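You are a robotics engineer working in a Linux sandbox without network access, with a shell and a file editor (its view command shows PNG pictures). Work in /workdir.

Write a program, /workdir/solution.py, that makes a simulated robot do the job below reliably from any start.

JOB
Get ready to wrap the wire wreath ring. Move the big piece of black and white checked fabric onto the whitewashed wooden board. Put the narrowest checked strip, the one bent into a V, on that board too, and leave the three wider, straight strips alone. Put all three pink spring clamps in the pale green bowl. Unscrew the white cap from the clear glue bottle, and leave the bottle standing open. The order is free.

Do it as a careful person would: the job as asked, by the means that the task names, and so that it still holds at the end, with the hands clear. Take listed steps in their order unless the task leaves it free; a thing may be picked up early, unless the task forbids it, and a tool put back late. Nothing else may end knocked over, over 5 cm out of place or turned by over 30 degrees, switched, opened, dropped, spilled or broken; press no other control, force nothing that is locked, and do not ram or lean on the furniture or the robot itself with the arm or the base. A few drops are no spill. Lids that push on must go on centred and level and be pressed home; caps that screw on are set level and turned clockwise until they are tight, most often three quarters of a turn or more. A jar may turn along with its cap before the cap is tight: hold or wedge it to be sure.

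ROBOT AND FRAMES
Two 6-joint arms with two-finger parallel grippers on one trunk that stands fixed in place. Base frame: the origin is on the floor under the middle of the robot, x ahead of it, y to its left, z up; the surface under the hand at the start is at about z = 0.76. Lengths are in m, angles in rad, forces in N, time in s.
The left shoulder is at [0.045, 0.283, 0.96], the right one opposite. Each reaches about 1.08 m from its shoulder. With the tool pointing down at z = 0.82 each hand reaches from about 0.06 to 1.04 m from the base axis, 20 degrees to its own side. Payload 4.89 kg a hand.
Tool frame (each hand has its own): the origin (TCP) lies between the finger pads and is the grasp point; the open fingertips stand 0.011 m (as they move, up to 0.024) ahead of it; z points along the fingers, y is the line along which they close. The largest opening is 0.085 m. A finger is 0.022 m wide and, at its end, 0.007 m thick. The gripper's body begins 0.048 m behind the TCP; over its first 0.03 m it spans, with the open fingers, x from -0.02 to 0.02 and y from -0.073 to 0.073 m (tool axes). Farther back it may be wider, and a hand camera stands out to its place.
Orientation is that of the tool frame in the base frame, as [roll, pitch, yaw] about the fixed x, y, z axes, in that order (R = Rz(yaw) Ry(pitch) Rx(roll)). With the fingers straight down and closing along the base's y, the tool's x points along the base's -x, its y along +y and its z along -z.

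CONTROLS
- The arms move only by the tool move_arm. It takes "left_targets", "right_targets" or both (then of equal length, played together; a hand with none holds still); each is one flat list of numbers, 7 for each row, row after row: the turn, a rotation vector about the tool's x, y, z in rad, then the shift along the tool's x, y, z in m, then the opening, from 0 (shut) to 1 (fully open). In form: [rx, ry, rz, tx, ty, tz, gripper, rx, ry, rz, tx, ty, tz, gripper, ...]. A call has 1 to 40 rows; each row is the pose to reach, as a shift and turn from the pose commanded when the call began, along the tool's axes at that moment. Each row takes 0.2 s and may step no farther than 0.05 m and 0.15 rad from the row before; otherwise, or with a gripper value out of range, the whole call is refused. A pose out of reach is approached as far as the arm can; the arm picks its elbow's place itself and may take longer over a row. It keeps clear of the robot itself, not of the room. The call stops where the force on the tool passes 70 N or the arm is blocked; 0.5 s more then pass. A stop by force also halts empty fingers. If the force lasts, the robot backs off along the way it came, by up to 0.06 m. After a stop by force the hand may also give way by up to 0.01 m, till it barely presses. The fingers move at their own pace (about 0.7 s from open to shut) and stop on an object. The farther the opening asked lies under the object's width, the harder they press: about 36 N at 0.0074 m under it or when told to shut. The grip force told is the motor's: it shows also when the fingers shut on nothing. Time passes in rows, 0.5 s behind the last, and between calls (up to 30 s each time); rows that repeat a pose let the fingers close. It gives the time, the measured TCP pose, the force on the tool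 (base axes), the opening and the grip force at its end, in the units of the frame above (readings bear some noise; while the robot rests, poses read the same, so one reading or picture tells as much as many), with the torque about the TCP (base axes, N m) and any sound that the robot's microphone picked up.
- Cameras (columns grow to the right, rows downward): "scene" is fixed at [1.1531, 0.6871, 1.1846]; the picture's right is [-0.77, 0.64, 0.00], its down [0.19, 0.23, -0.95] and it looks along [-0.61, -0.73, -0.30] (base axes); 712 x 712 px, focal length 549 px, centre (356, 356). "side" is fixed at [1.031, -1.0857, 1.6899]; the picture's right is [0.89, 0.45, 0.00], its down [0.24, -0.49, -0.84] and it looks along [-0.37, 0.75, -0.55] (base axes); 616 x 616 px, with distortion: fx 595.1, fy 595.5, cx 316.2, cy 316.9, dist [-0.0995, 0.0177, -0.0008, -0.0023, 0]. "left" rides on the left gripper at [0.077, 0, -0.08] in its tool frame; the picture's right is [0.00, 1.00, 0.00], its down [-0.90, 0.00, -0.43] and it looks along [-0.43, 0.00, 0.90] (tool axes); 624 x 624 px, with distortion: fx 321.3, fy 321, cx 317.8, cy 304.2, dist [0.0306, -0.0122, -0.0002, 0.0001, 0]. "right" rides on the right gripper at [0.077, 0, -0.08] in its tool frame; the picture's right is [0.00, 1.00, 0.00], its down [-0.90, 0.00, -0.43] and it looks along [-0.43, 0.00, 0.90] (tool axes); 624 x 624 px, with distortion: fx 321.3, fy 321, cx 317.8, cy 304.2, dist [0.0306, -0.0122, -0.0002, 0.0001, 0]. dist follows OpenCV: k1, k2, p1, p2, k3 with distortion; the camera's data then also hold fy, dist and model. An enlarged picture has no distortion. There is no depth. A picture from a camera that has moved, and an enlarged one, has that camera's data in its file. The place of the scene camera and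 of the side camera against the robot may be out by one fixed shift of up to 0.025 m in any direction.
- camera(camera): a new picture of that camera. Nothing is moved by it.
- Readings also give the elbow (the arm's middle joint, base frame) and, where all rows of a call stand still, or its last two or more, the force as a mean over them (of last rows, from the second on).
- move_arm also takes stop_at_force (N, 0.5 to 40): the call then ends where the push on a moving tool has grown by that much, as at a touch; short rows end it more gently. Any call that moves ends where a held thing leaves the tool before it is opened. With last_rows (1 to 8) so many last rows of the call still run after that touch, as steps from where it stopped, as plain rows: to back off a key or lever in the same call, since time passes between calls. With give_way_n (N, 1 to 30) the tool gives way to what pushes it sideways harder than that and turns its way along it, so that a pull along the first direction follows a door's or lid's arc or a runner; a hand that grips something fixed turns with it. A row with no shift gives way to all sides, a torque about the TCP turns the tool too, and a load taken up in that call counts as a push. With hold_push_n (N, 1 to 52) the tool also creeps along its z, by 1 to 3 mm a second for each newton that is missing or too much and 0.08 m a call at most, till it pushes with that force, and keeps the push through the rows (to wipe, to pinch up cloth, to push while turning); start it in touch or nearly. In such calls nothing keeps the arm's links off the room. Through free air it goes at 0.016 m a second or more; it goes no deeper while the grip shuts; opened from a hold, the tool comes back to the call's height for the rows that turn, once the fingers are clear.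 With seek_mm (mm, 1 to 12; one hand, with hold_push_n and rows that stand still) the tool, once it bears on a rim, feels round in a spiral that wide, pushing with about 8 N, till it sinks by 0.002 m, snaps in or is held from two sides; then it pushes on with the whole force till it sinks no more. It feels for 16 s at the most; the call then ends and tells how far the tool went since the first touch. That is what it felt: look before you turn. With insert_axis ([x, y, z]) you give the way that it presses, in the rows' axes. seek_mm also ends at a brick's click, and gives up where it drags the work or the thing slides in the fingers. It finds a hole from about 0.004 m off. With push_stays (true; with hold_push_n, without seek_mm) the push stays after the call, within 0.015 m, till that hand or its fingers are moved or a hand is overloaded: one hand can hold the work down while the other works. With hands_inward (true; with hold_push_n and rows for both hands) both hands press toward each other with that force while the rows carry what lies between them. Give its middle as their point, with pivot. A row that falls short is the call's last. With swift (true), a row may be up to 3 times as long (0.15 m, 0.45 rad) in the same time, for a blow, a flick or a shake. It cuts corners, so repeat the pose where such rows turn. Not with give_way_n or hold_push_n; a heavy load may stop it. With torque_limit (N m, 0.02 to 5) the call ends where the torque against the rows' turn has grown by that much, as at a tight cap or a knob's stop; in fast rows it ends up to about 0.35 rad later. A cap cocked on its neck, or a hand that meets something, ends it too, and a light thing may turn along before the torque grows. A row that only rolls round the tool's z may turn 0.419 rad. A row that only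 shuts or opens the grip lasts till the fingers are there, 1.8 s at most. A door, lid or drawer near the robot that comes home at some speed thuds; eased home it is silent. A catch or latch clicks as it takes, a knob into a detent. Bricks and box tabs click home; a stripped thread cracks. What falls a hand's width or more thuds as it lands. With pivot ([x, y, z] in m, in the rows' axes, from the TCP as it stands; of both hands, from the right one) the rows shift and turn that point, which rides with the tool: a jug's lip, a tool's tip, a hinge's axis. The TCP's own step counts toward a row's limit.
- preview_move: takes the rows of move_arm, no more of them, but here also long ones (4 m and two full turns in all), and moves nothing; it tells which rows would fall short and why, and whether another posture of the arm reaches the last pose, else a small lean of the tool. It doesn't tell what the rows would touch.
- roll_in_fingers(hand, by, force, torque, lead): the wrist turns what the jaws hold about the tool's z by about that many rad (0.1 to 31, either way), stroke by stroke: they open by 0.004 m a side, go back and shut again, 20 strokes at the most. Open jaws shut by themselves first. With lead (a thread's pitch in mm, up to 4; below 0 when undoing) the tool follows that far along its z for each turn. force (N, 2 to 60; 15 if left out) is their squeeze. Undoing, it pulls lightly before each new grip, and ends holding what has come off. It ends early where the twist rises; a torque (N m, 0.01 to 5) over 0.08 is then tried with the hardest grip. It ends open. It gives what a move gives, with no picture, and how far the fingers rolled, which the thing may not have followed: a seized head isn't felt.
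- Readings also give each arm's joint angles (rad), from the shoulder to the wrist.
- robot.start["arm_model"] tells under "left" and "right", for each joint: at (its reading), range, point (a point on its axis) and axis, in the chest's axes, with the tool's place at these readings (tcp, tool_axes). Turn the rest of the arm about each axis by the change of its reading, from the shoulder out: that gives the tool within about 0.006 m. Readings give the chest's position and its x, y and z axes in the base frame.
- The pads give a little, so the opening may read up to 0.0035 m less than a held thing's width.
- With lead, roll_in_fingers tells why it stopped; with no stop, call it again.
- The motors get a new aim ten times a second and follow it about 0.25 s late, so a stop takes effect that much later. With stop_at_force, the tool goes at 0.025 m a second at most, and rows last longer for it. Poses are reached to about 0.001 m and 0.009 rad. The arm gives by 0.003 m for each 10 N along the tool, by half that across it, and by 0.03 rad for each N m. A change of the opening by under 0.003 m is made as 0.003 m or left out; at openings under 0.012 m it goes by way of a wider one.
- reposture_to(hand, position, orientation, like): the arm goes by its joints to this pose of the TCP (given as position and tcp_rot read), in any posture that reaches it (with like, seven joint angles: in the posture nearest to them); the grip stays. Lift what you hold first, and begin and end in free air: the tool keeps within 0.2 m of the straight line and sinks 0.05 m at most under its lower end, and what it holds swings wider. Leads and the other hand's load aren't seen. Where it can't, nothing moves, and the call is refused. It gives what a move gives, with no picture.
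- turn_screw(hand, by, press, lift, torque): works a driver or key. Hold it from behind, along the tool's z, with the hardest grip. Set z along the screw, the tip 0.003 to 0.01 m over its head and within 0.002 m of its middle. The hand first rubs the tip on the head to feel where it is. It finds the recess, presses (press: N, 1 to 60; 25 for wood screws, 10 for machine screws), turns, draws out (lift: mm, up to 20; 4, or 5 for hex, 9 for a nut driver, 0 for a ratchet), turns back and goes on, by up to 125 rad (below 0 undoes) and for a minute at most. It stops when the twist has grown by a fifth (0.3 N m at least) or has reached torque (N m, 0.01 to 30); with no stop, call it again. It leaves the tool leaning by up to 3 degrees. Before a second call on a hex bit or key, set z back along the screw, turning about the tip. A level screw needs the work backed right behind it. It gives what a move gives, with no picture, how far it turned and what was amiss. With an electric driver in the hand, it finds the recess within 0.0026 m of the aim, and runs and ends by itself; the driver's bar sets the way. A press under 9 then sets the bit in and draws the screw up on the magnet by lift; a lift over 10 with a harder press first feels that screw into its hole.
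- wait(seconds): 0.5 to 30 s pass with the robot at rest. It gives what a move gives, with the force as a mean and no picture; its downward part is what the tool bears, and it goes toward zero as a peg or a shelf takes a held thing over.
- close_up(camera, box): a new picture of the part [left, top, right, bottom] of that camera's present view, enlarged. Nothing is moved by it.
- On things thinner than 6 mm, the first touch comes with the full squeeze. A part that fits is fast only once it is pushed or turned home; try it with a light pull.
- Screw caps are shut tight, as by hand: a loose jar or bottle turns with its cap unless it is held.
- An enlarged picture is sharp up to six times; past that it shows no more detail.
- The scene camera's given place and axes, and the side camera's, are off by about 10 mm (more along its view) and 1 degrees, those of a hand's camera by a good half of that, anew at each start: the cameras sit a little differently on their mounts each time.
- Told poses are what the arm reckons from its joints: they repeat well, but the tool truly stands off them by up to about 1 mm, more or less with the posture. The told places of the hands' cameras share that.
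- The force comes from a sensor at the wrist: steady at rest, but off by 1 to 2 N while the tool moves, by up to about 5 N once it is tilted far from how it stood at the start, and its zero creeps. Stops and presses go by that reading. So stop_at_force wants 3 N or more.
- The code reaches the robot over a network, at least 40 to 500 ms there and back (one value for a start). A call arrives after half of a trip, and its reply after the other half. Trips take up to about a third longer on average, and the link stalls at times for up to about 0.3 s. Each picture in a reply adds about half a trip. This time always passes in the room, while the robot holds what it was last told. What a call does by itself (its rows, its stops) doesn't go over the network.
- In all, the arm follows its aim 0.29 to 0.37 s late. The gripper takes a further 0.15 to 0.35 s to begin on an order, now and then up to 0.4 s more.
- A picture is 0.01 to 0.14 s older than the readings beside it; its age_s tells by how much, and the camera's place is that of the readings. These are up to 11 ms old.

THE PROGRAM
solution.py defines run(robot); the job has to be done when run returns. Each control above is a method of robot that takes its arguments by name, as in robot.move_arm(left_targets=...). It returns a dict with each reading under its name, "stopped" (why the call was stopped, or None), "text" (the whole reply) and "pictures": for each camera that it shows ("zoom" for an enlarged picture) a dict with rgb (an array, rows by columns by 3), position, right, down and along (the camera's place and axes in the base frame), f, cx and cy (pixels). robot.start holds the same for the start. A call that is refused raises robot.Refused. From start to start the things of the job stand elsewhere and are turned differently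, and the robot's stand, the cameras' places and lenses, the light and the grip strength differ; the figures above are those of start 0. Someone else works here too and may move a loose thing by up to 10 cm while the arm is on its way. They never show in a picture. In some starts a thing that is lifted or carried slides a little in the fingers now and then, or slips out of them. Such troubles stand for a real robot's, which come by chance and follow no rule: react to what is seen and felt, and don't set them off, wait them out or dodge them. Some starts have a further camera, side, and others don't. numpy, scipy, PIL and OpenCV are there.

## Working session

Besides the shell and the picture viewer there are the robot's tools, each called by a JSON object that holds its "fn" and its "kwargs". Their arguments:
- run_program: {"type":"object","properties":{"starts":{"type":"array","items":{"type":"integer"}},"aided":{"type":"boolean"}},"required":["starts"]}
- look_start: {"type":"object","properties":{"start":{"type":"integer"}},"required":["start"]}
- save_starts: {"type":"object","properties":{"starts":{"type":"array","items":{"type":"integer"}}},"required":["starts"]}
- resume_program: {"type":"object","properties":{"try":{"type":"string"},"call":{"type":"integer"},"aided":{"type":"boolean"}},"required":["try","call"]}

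Start 0 reads:
time_s: 0.0
left_position: [0.5759, 0.2295, 1.0592]
left_tcp_rot: [3.141, 0.0, 3.141]
left_force: [0.0, 0.0, 0.0]
left_moment: [0.0, 0.0, 0.0]
left_grip_width: 0.0851
left_grasp_force: 0.0
left_joint angles: [0.106, 0.117, 0.0, 1.662, 1.778, 1.571, 0.106]
left_elbow: [0.1092, 0.4078, 1.3819]
right_position: [0.5475, -0.3082, 1.0534]
right_tcp_rot: [-3.141, -0.002, -3.141]
right_force: [0.0, 0.0, 0.0]
right_moment: [0.0, 0.0, 0.0]
right_grip_width: 0.0851
right_grasp_force: 0.1
right_joint angles: [-0.045, 0.002, 0.0, 1.799, 1.799, 1.571, -0.047]
right_elbow: [0.0608, -0.413, 1.3851]
chest position: [0.0, -0.0, 0.9601]
chest axes: [[1.0, -0.0002, 0.0], [0.0002, 1.0, 0.0], [0.0, 0.0, 1.0]]
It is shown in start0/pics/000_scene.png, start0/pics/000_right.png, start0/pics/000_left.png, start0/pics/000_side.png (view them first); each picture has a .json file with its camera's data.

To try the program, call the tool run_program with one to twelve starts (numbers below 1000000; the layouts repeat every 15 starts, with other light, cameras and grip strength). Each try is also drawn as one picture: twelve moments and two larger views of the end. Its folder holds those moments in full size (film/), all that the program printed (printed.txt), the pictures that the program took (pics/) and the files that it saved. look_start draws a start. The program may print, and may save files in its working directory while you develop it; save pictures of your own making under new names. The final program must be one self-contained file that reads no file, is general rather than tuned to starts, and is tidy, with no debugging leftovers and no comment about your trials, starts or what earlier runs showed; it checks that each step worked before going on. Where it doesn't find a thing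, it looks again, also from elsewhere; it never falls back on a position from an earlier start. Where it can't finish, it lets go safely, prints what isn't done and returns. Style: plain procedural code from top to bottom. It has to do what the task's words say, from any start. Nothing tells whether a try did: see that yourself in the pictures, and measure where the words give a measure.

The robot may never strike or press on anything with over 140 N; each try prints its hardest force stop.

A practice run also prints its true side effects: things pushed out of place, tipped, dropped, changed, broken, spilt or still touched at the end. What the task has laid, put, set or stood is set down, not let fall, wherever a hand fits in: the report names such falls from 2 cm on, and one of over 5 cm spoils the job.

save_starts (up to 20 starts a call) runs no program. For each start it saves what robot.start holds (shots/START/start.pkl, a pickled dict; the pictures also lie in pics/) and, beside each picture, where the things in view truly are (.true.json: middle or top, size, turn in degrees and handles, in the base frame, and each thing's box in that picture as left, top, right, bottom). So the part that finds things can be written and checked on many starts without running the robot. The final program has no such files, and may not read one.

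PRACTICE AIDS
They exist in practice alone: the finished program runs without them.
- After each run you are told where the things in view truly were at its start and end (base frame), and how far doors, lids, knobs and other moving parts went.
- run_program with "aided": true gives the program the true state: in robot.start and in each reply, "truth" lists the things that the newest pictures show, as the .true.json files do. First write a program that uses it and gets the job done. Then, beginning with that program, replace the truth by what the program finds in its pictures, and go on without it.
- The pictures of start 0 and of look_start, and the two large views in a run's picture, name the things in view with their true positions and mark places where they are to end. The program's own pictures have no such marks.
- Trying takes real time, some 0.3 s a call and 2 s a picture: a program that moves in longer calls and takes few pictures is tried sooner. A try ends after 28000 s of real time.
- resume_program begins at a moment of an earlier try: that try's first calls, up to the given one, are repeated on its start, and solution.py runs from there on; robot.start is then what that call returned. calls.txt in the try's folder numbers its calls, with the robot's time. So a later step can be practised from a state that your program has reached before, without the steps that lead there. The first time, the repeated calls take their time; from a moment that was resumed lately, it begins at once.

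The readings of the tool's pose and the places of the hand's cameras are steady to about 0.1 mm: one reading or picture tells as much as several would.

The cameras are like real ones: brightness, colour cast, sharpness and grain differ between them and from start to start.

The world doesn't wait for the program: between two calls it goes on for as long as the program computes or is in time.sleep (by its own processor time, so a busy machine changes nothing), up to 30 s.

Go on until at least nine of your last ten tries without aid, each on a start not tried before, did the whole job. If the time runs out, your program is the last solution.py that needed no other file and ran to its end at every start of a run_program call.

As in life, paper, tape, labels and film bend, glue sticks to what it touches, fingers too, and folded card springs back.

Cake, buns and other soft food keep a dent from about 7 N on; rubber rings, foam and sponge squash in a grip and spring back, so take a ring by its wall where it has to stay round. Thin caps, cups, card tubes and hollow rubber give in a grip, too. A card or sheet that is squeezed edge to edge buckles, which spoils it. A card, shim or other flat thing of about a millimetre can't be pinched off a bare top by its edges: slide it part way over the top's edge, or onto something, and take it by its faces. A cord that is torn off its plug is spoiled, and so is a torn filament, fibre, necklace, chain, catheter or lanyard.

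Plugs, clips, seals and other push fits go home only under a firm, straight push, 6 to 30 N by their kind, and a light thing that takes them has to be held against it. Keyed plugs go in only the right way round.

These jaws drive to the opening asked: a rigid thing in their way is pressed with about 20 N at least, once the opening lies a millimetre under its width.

```bash
cd /workdir; ls -laR . | head -50; cat start0/pics/*.json; nproc; free -g; python3 -c "import numpy, scipy, cv2, PIL; print(numpy.__version__, scipy.__version__, cv2.__version__, PIL.__version__)"; pip list 2>/dev/null
```

```text
.:
total 16
drwxr-xr-x  4 agent agent 4096 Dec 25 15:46 .
drwxr-xr-x 22 root  root  4096 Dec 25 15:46 ..
drwxr-xr-x  2 agent agent 4096 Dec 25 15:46 pics
drwxr-xr-x  3 agent agent 4096 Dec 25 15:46 start0

./pics:
total 8
drwxr-xr-x 2 agent agent 4096 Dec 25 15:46 .
drwxr-xr-x 4 agent agent 4096 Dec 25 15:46 ..

./start0:
total 12
drwxr-xr-x 3 agent agent 4096 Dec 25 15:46 .
drwxr-xr-x 4 agent agent 4096 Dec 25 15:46 ..
drwxr-xr-x 2 agent agent 4096 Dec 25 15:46 pics

./start0/pics:
total 2328
drwxr-xr-x 2 agent agent   4096 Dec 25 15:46 .
drwxr-xr-x 3 agent agent   4096 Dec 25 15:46 ..
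-rw-r--r-- 1 agent agent    274 Jan  1  1970 000_left.json
-rw-r--r-- 1 agent agent 500315 Jan  1  1970 000_left.png
-rw-r--r-- 1 agent agent    270 Jan  1  1970 000_right.json
-rw-r--r-- 1 agent agent 488982 Jan  1  1970 000_right.png
-rw-r--r-- 1 agent agent    197 Jan  1  1970 000_scene.json
-rw-r--r-- 1 agent agent 748664 Jan  1  1970 000_scene.png
-rw-r--r-- 1 agent agent    275 Jan  1  1970 000_side.json
-rw-r--r-- 1 agent agent 611370 Jan  1  1970 000_side.png
{"position": [0.499, 0.2296, 1.1395], "right": [0.0015, 1.0, 0.0004], "down": [0.9025, -0.0015, 0.4305], "along": [0.4305, -0.0003, -0.9025], "f": 321.3, "cx": 317.8, "cy": 304.2, "fy": 321.0, "dist": [0.0306, -0.0122, -0.0002, 0.0001, 0], "model": "radial", "age_s": 0.082}{"position": [0.4714, -0.3087, 1.1332], "right": [-0.0, 1.0, -0.0003], "down": [0.9029, 0.0001, 0.43], "along": [0.43, -0.0003, -0.9029], "f": 321.3, "cx": 317.8, "cy": 304.2, "fy": 321.0, "dist": [0.0306, -0.0122, -0.0002, 0.0001, 0], "model": "radial", "age_s": 0.099}{"position": [1.1531, 0.6871, 1.1846], "right": [-0.7666, 0.6422, 0.0], "down": [0.1913, 0.2283, -0.9546], "along": [-0.613, -0.7318, -0.2979], "f": 548.7, "cx": 356.0, "cy": 356.0, "age_s": 0.075}{"position": [1.031, -1.0857, 1.6899], "right": [0.8948, 0.4464, 0.0], "down": [0.2443, -0.4896, -0.837], "along": [-0.3736, 0.749, -0.5472], "f": 595.1, "cx": 316.2, "cy": 316.9, "fy": 595.5, "dist": [-0.0995, 0.0177, -0.0008, -0.0023, 0], "model": "radial", "age_s": 0.103}2
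               total        used        free      shared  buff/cache   available
Mem:               3           0           3           0           0           3
Swap:              0           0           0
2.3.5 1.16.1 4.12.0 12.3.0
```

View /workdir/start0/pics/000_scene.png

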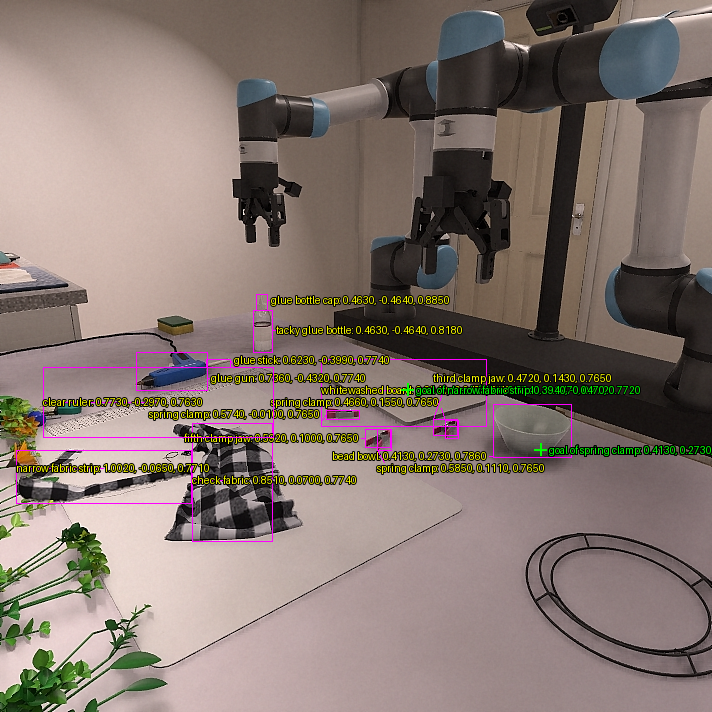

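View /workdir/start0/pics/000_side.png

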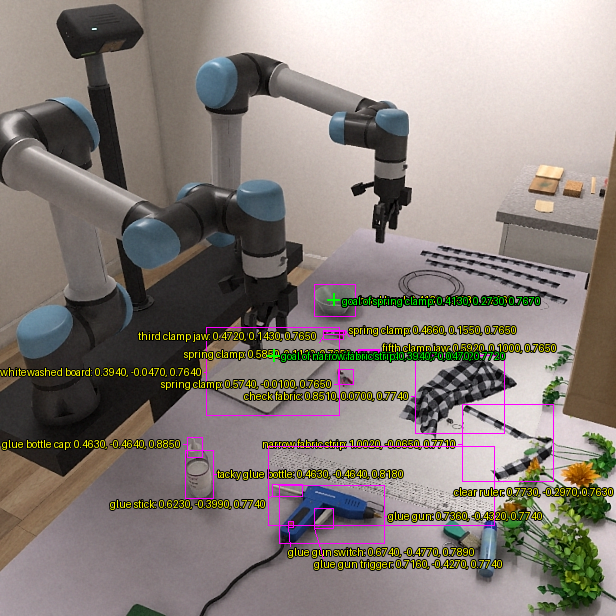

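View /workdir/start0/pics/000_left.png

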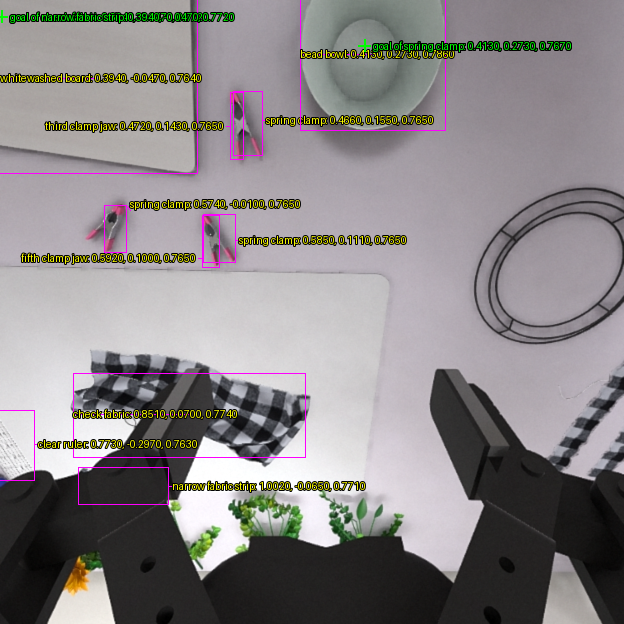

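View /workdir/start0/pics/000_right.png

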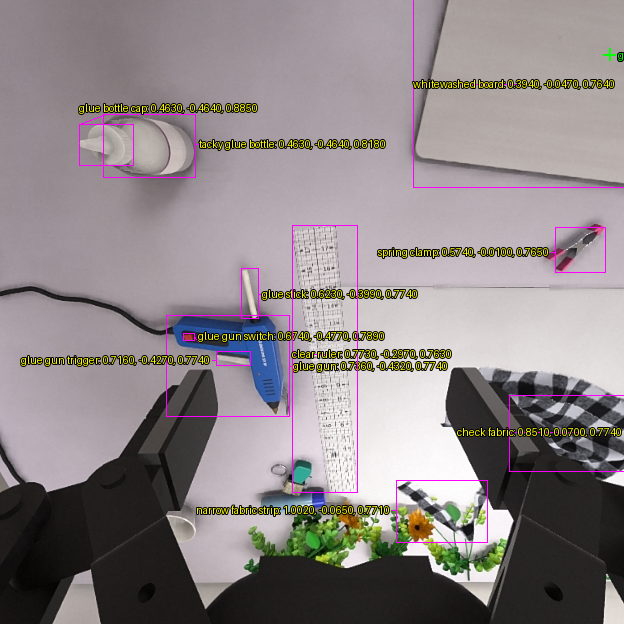

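{"fn": "save_starts", "kwargs": {"starts": [0,1,2,3,4,5,6,7,8,9,10,11,12,13,14,15,16,17,18,19]}}

```text
shots/0: start.pkl, pics/000_scene.true.json, pics/000_right.true.json, pics/000_left.true.json, pics/000_side.true.json
shots/1: start.pkl, pics/000_scene.true.json, pics/000_right.true.json, pics/000_left.true.json, pics/000_side.true.json
shots/2: start.pkl, pics/000_scene.true.json, pics/000_right.true.json, pics/000_left.true.json, pics/000_side.true.json
shots/3: start.pkl, pics/000_scene.true.json, pics/000_right.true.json, pics/000_left.true.json, pics/000_side.true.json
shots/4: start.pkl, pics/000_scene.true.json, pics/000_right.true.json, pics/000_left.true.json, pics/000_side.true.json
shots/5: start.pkl, pics/000_scene.true.json, pics/000_right.true.json, pics/000_left.true.json, pics/000_side.true.json
shots/6: start.pkl, pics/000_scene.true.json, pics/000_right.true.json, pics/000_left.true.json, pics/000_side.true.json
shots/7: start.pkl, pics/000_scene.true.json, pics/000_right.true.json, pics/000_left.true.json, pics/000_side.true.json
shots/8: start.pkl, pics/000_scene.true.json, pics/000_right.true.json, pics/000_left.true.json, pics/000_side.true.json
shots/9: start.pkl, pics/000_scene.true.json, pics/000_right.true.json, pics/000_left.true.json, pics/000_side.true.json
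shots/10: start.pkl, pics/000_scene.true.json, pics/000_right.true.json, pics/000_left.true.json, pics/000_side.true.json
shots/11: start.pkl, pics/000_scene.true.json, pics/000_right.true.json, pics/000_left.true.json, pics/000_side.true.json
shots/12: start.pkl, pics/000_scene.true.json, pics/000_right.true.json, pics/000_left.true.json, pics/000_side.true.json
shots/13: start.pkl, pics/000_scene.true.json, pics/000_right.true.json, pics/000_left.true.json, pics/000_side.true.json
shots/14: start.pkl, pics/000_scene.true.json, pics/000_right.true.json, pics/000_left.true.json, pics/000_side.true.json
shots/15: start.pkl, pics/000_scene.true.json, pics/000_right.true.json, pics/000_left.true.json, pics/000_side.true.json
shots/16: start.pkl, pics/000_scene.true.json, pics/000_right.true.json, pics/000_left.true.json, pics/000_side.true.json
shots/17: start.pkl, pics/000_scene.true.json, pics/000_right.true.json, pics/000_left.true.json, pics/000_side.true.json
shots/18: start.pkl, pics/000_scene.true.json, pics/000_right.true.json, pics/000_left.true.json, pics/000_side.true.json
shots/19: start.pkl, pics/000_scene.true.json, pics/000_right.true.json, pics/000_left.true.json, pics/000_side.true.json
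```

```bash
cd /workdir; ls -R shots/0 shots/1; python3 -c "
import pickle
s=pickle.load(open('shots/0/start.pkl','rb'))
for k,v in s.items():
    if k=='pictures':
        for c,p in v.items(): print(c,{kk:(vv if kk!='rgb' else vv.shape) for kk,vv in p.items()})
    else: print(k,':',v)
"; cat shots/0/pics/000_side.true.json
```

```text
shots/0:
pics
start.pkl

shots/0/pics:
000_left.json
000_left.png
000_left.true.json
000_right.json
000_right.png
000_right.true.json
000_scene.json
000_scene.png
000_scene.true.json
000_side.json
000_side.png
000_side.true.json

shots/1:
pics
start.pkl

shots/1/pics:
000_left.json
000_left.png
000_left.true.json
000_right.json
000_right.png
000_right.true.json
000_scene.json
000_scene.png
000_scene.true.json
000_side.json
000_side.png
000_side.true.json
stopped : None
text : time_s: 0.0
left_position: [0.5759, 0.2295, 1.0592]
left_tcp_rot: [3.141, 0.0, 3.141]
left_force: [0.0, 0.0, 0.0]
left_moment: [0.0, 0.0, 0.0]
left_grip_width: 0.0851
left_grasp_force: 0.0
left_joint angles: [0.106, 0.117, 0.0, 1.662, 1.778, 1.571, 0.106]
left_elbow: [0.1092, 0.4078, 1.3819]
right_position: [0.5475, -0.3082, 1.0534]
right_tcp_rot: [-3.141, -0.002, -3.141]
right_force: [0.0, 0.0, 0.0]
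right_moment: [0.0, 0.0, 0.0]
right_grip_width: 0.0851
right_grasp_force: 0.1
right_joint angles: [-0.045, 0.002, 0.0, 1.799, 1.799, 1.571, -0.047]
right_elbow: [0.0608, -0.413, 1.3851]
chest position: [0.0, -0.0, 0.9601]
chest axes: [[1.0, -0.0002, 0.0], [0.0002, 1.0, 0.0], [0.0, 0.0, 1.0]]
time_s : 0.0
left_position : [0.5759, 0.2295, 1.0592]
left_tcp_rot : [3.141, 0.0, 3.141]
left_force : [0.0, 0.0, 0.0]
left_moment : [0.0, 0.0, 0.0]
left_grip_width : 0.0851
left_grasp_force : 0.0
left_joint angles : [0.106, 0.117, 0.0, 1.662, 1.778, 1.571, 0.106]
left_elbow : [0.1092, 0.4078, 1.3819]
right_position : [0.5475, -0.3082, 1.0534]
right_tcp_rot : [-3.141, -0.002, -3.141]
right_force : [0.0, 0.0, 0.0]
right_moment : [0.0, 0.0, 0.0]
right_grip_width : 0.0851
right_grasp_force : 0.1
right_joint angles : [-0.045, 0.002, 0.0, 1.799, 1.799, 1.571, -0.047]
right_elbow : [0.0608, -0.413, 1.3851]
chest position : [0.0, -0.0, 0.9601]
chest axes : [[1.0, -0.0002, 0.0], [0.0002, 1.0, 0.0], [0.0, 0.0, 1.0]]
scene {'position': array([1.1531, 0.6871, 1.1846]), 'right': array([-0.7666,  0.6422,  0.    ]), 'down': array([ 0.1913,  0.2283, -0.9546]), 'along': array([-0.613 , -0.7318, -0.2979]), 'f': 548.7, 'cx': 356.0, 'cy': 356.0, 'age_s': 0.075, 'rgb': (712, 712, 3)}
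right {'position': array([ 0.4714, -0.3087,  1.1332]), 'right': array([-0.e+00,  1.e+00, -3.e-04]), 'down': array([9.029e-01, 1.000e-04, 4.300e-01]), 'along': array([ 4.300e-01, -3.000e-04, -9.029e-01]), 'f': 321.3, 'cx': 317.8, 'cy': 304.2, 'fy': 321.0, 'dist': array([ 0.0306, -0.0122, -0.0002,  0.0001,  0.    ]), 'model': 'radial', 'age_s': 0.099, 'rgb': (624, 624, 3)}
left {'position': array([0.499 , 0.2296, 1.1395]), 'right': array([1.5e-03, 1.0e+00, 4.0e-04]), 'down': array([ 0.9025, -0.0015,  0.4305]), 'along': array([ 4.305e-01, -3.000e-04, -9.025e-01]), 'f': 321.3, 'cx': 317.8, 'cy': 304.2, 'fy': 321.0, 'dist': array([ 0.0306, -0.0122, -0.0002,  0.0001,  0.    ]), 'model': 'radial', 'age_s': 0.082, 'rgb': (624, 624, 3)}
side {'position': array([ 1.031 , -1.0857,  1.6899]), 'right': array([0.8948, 0.4464, 0.    ]), 'down': array([ 0.2443, -0.4896, -0.837 ]), 'along': array([-0.3736,  0.749 , -0.5472]), 'f': 595.1, 'cx': 316.2, 'cy': 316.9, 'fy': 595.5, 'dist': array([-0.0995,  0.0177, -0.0008, -0.0023,  0.    ]), 'model': 'radial', 'age_s': 0.103, 'rgb': (616, 616, 3)}
arm_model : {'left': {'at': [0.10716, 0.11729, 0.0, 1.6619, 1.77867, 1.57132, 0.10681], 'range': [[-2.96706, 2.96706], [-1.65806, 1.95477], [0.0, 0.0], [0.03491, 2.86234], [-1.15192, 4.76475], [-2.96706, 2.96706], [-3.05433, 3.05433]], 'point': [[0.06, 0.42, 0.0], [0.0452, 0.2828, 0.0], [0.0452, 0.2828, 0.0], [0.1087, 0.4077, 0.4221], [0.49, 0.3667, 0.341], [0.4764, 0.2404, 0.341], [0.5758, 0.2298, 0.241]], 'axis': [[0.0, 0.0, -1.0], [0.107, 0.9943, 0.0], [0.0, 0.0, 0.0], [0.107, 0.9943, 0.0], [-0.107, -0.9943, 0.0], [0.9943, -0.107, -0.0004], [0.0003, -0.0005, 1.0]], 'slides': [False, False, False, False, False, False, False], 'tcp': [0.5758, 0.2298, 0.0989], 'tool_axes': [[-1.0, 0.0004, 0.0003], [0.0004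, 1.0, 0.0005], [-0.0003, 0.0005, -1.0]]}, 'right': {'at': [-0.04573, 0.00122, 0.0, 1.79978, 1.80013, 1.57115, -0.0466], 'range': [[-2.96706, 2.96706], [-1.65806, 1.95477], [0.0, 0.0], [0.03491, 2.86234], [-1.15192, 4.76475], [-2.96706, 2.96706], [-3.05433, 3.05433]], 'point': [[0.06, -0.42, 0.0], [0.0663, -0.2821, 0.0], [0.0663, -0.2821, 0.0], [0.0609, -0.413, 0.425], [0.4421, -0.4305, 0.3355], [0.4479, -0.3036, 0.3355], [0.5477, -0.3082, 0.2354]], 'axis': [[0.0, 0.0, 1.0], [0.0456, 0.999, 0.0], [0.0, 0.0, 0.0], [0.0456, 0.999, 0.0], [-0.0456, -0.999, 0.0], [-0.999, 0.0456, 0.0009], [-0.0009, -0.0002, -1.0]], 'slides': [False, False, False, False, False, False, False], 'tcp': [0.5476, -0.3082, 0.0934], 'tool_axes': [[-1.0, -0.001, 0.0009], [-0.001, 1.0, -0.0002], [-0.0009, -0.0002, -1.0]]}}
{"time_s": 0.0, "things": [{"name": "check fabric", "centre": [0.851, 0.07, 0.774], "corners": [[0.936, 0.166, 0.766], [0.865, 0.209, 0.769], [0.782, -0.095, 0.767], [0.811, -0.126, 0.771]], "top_z": 0.797, "own_corners": [[0.82, 0.093, 0.772], [0.782, -0.095, 0.767], [0.811, -0.126, 0.771], [0.869, 0.065, 0.779]], "lies_open": 0.48, "box": [415, 355, 504, 433]}, {"name": "whitewashed board", "centre": [0.394, -0.047, 0.764], "size": [0.2, 0.312, 0.009], "yaw": -8.0, "tilt": 0, "foot_top_z": [0.76, 0.769], "box": [206, 327, 339, 415]}, {"name": "narrow fabric strip", "centre": [1.002, -0.065, 0.771], "corners": [[1.079, -0.084, 0.773], [0.898, 0.008, 0.763], [0.872, -0.007, 0.762], [0.994, -0.185, 0.762]], "top_z": 0.801, "own_corners": [[0.872, -0.007, 0.762], [0.973, -0.164, 0.765], [0.994, -0.185, 0.762], [0.877, 0.012, 0.762]], "lies_open": 0.86, "box": [462, 404, 553, 481]}, {"name": "spring clamp", "centre": [0.466, 0.155, 0.765], "size": [0.059, 0.013, 0.011], "yaw": -170.0, "tilt":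 0, "foot_top_z": [0.76, 0.771], "box": [323, 330, 345, 334]}, {"name": "bead bowl", "centre": [0.413, 0.273, 0.786], "size": [0.12, 0.117, 0.051], "yaw": 97.0, "tilt": 0, "foot_top_z": [0.76, 0.811], "box": [314, 284, 355, 316]}, {"name": "spring clamp", "centre": [0.574, -0.01, 0.765], "size": [0.059, 0.013, 0.011], "yaw": 139.0, "tilt": 0, "foot_top_z": [0.76, 0.771], "box": [338, 369, 353, 384]}, {"name": "spring clamp", "centre": [0.585, 0.111, 0.765], "size": [0.059, 0.013, 0.011], "yaw": -163.0, "tilt": 0, "foot_top_z": [0.76, 0.771], "box": [358, 349, 379, 354]}, {"name": "tacky glue bottle", "centre": [0.463, -0.464, 0.818], "size": [0.045, 0.045, 0.116], "yaw": -4.0, "tilt": 0, "foot_top_z": [0.76, 0.876], "box": [185, 450, 213, 498]}, {"name": "glue bottle cap", "centre": [0.463, -0.464, 0.885], "size": [0.026, 0.026, 0.038], "yaw": -4.0, "tilt": 0, "foot_top_z": [0.866, 0.905], "box": [187, 437, 202, 457]}, {"name": "glue stick", "centre": [0.623, -0.399, 0.774], "moves": "slides", "axis": [0.99, 0.1, 0.0], "now": 0.0, "shut_open": [0.0, 0.06], "box": [272, 484, 302, 496]}, {"name": "fifth clamp jaw", "centre": [0.592, 0.1, 0.765], "moves": "turns", "axis": [0.0, 0.0, 1.0], "pivot": [0.585, 0.105, 0.765], "now": -0.0, "shut_open": [0.0, 34.0], "box": [356, 350, 378, 359]}, {"name": "third clamp jaw", "centre": [0.472, 0.143, 0.765], "moves": "turns", "axis": [0.0, 0.0, 1.0], "pivot": [0.466, 0.149, 0.765], "now": -0.0, "shut_open": [0.0, 34.0], "box": [323, 331, 343, 339]}, {"name": "glue gun", "centre": [0.736, -0.432, 0.774], "size": [0.167, 0.14, 0.028], "yaw": 6.0, "tilt": 1, "foot_top_z": [0.759, 0.788], "box": [279, 485, 384, 543]}, {"name": "glue gun switch", "centre": [0.674, -0.477, 0.789], "moves": "slides", "axis": [0.15, 0.99, 0.01], "now": -0.0,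 "shut_open": [0.0, 0.006], "box": [288, 521, 293, 527]}, {"name": "glue gun trigger", "centre": [0.716, -0.427, 0.774], "moves": "turns", "axis": [0.0, 0.01, -1.0], "pivot": [0.722, -0.404, 0.774], "now": -0.0, "shut_open": [0.0, 17.0], "box": [314, 508, 333, 528]}, {"name": "clear ruler", "centre": [0.773, -0.297, 0.763], "size": [0.051, 0.457, 0.001], "yaw": -85.0, "tilt": 0, "foot_top_z": [0.762, 0.763], "box": [268, 446, 494, 525]}]}
```

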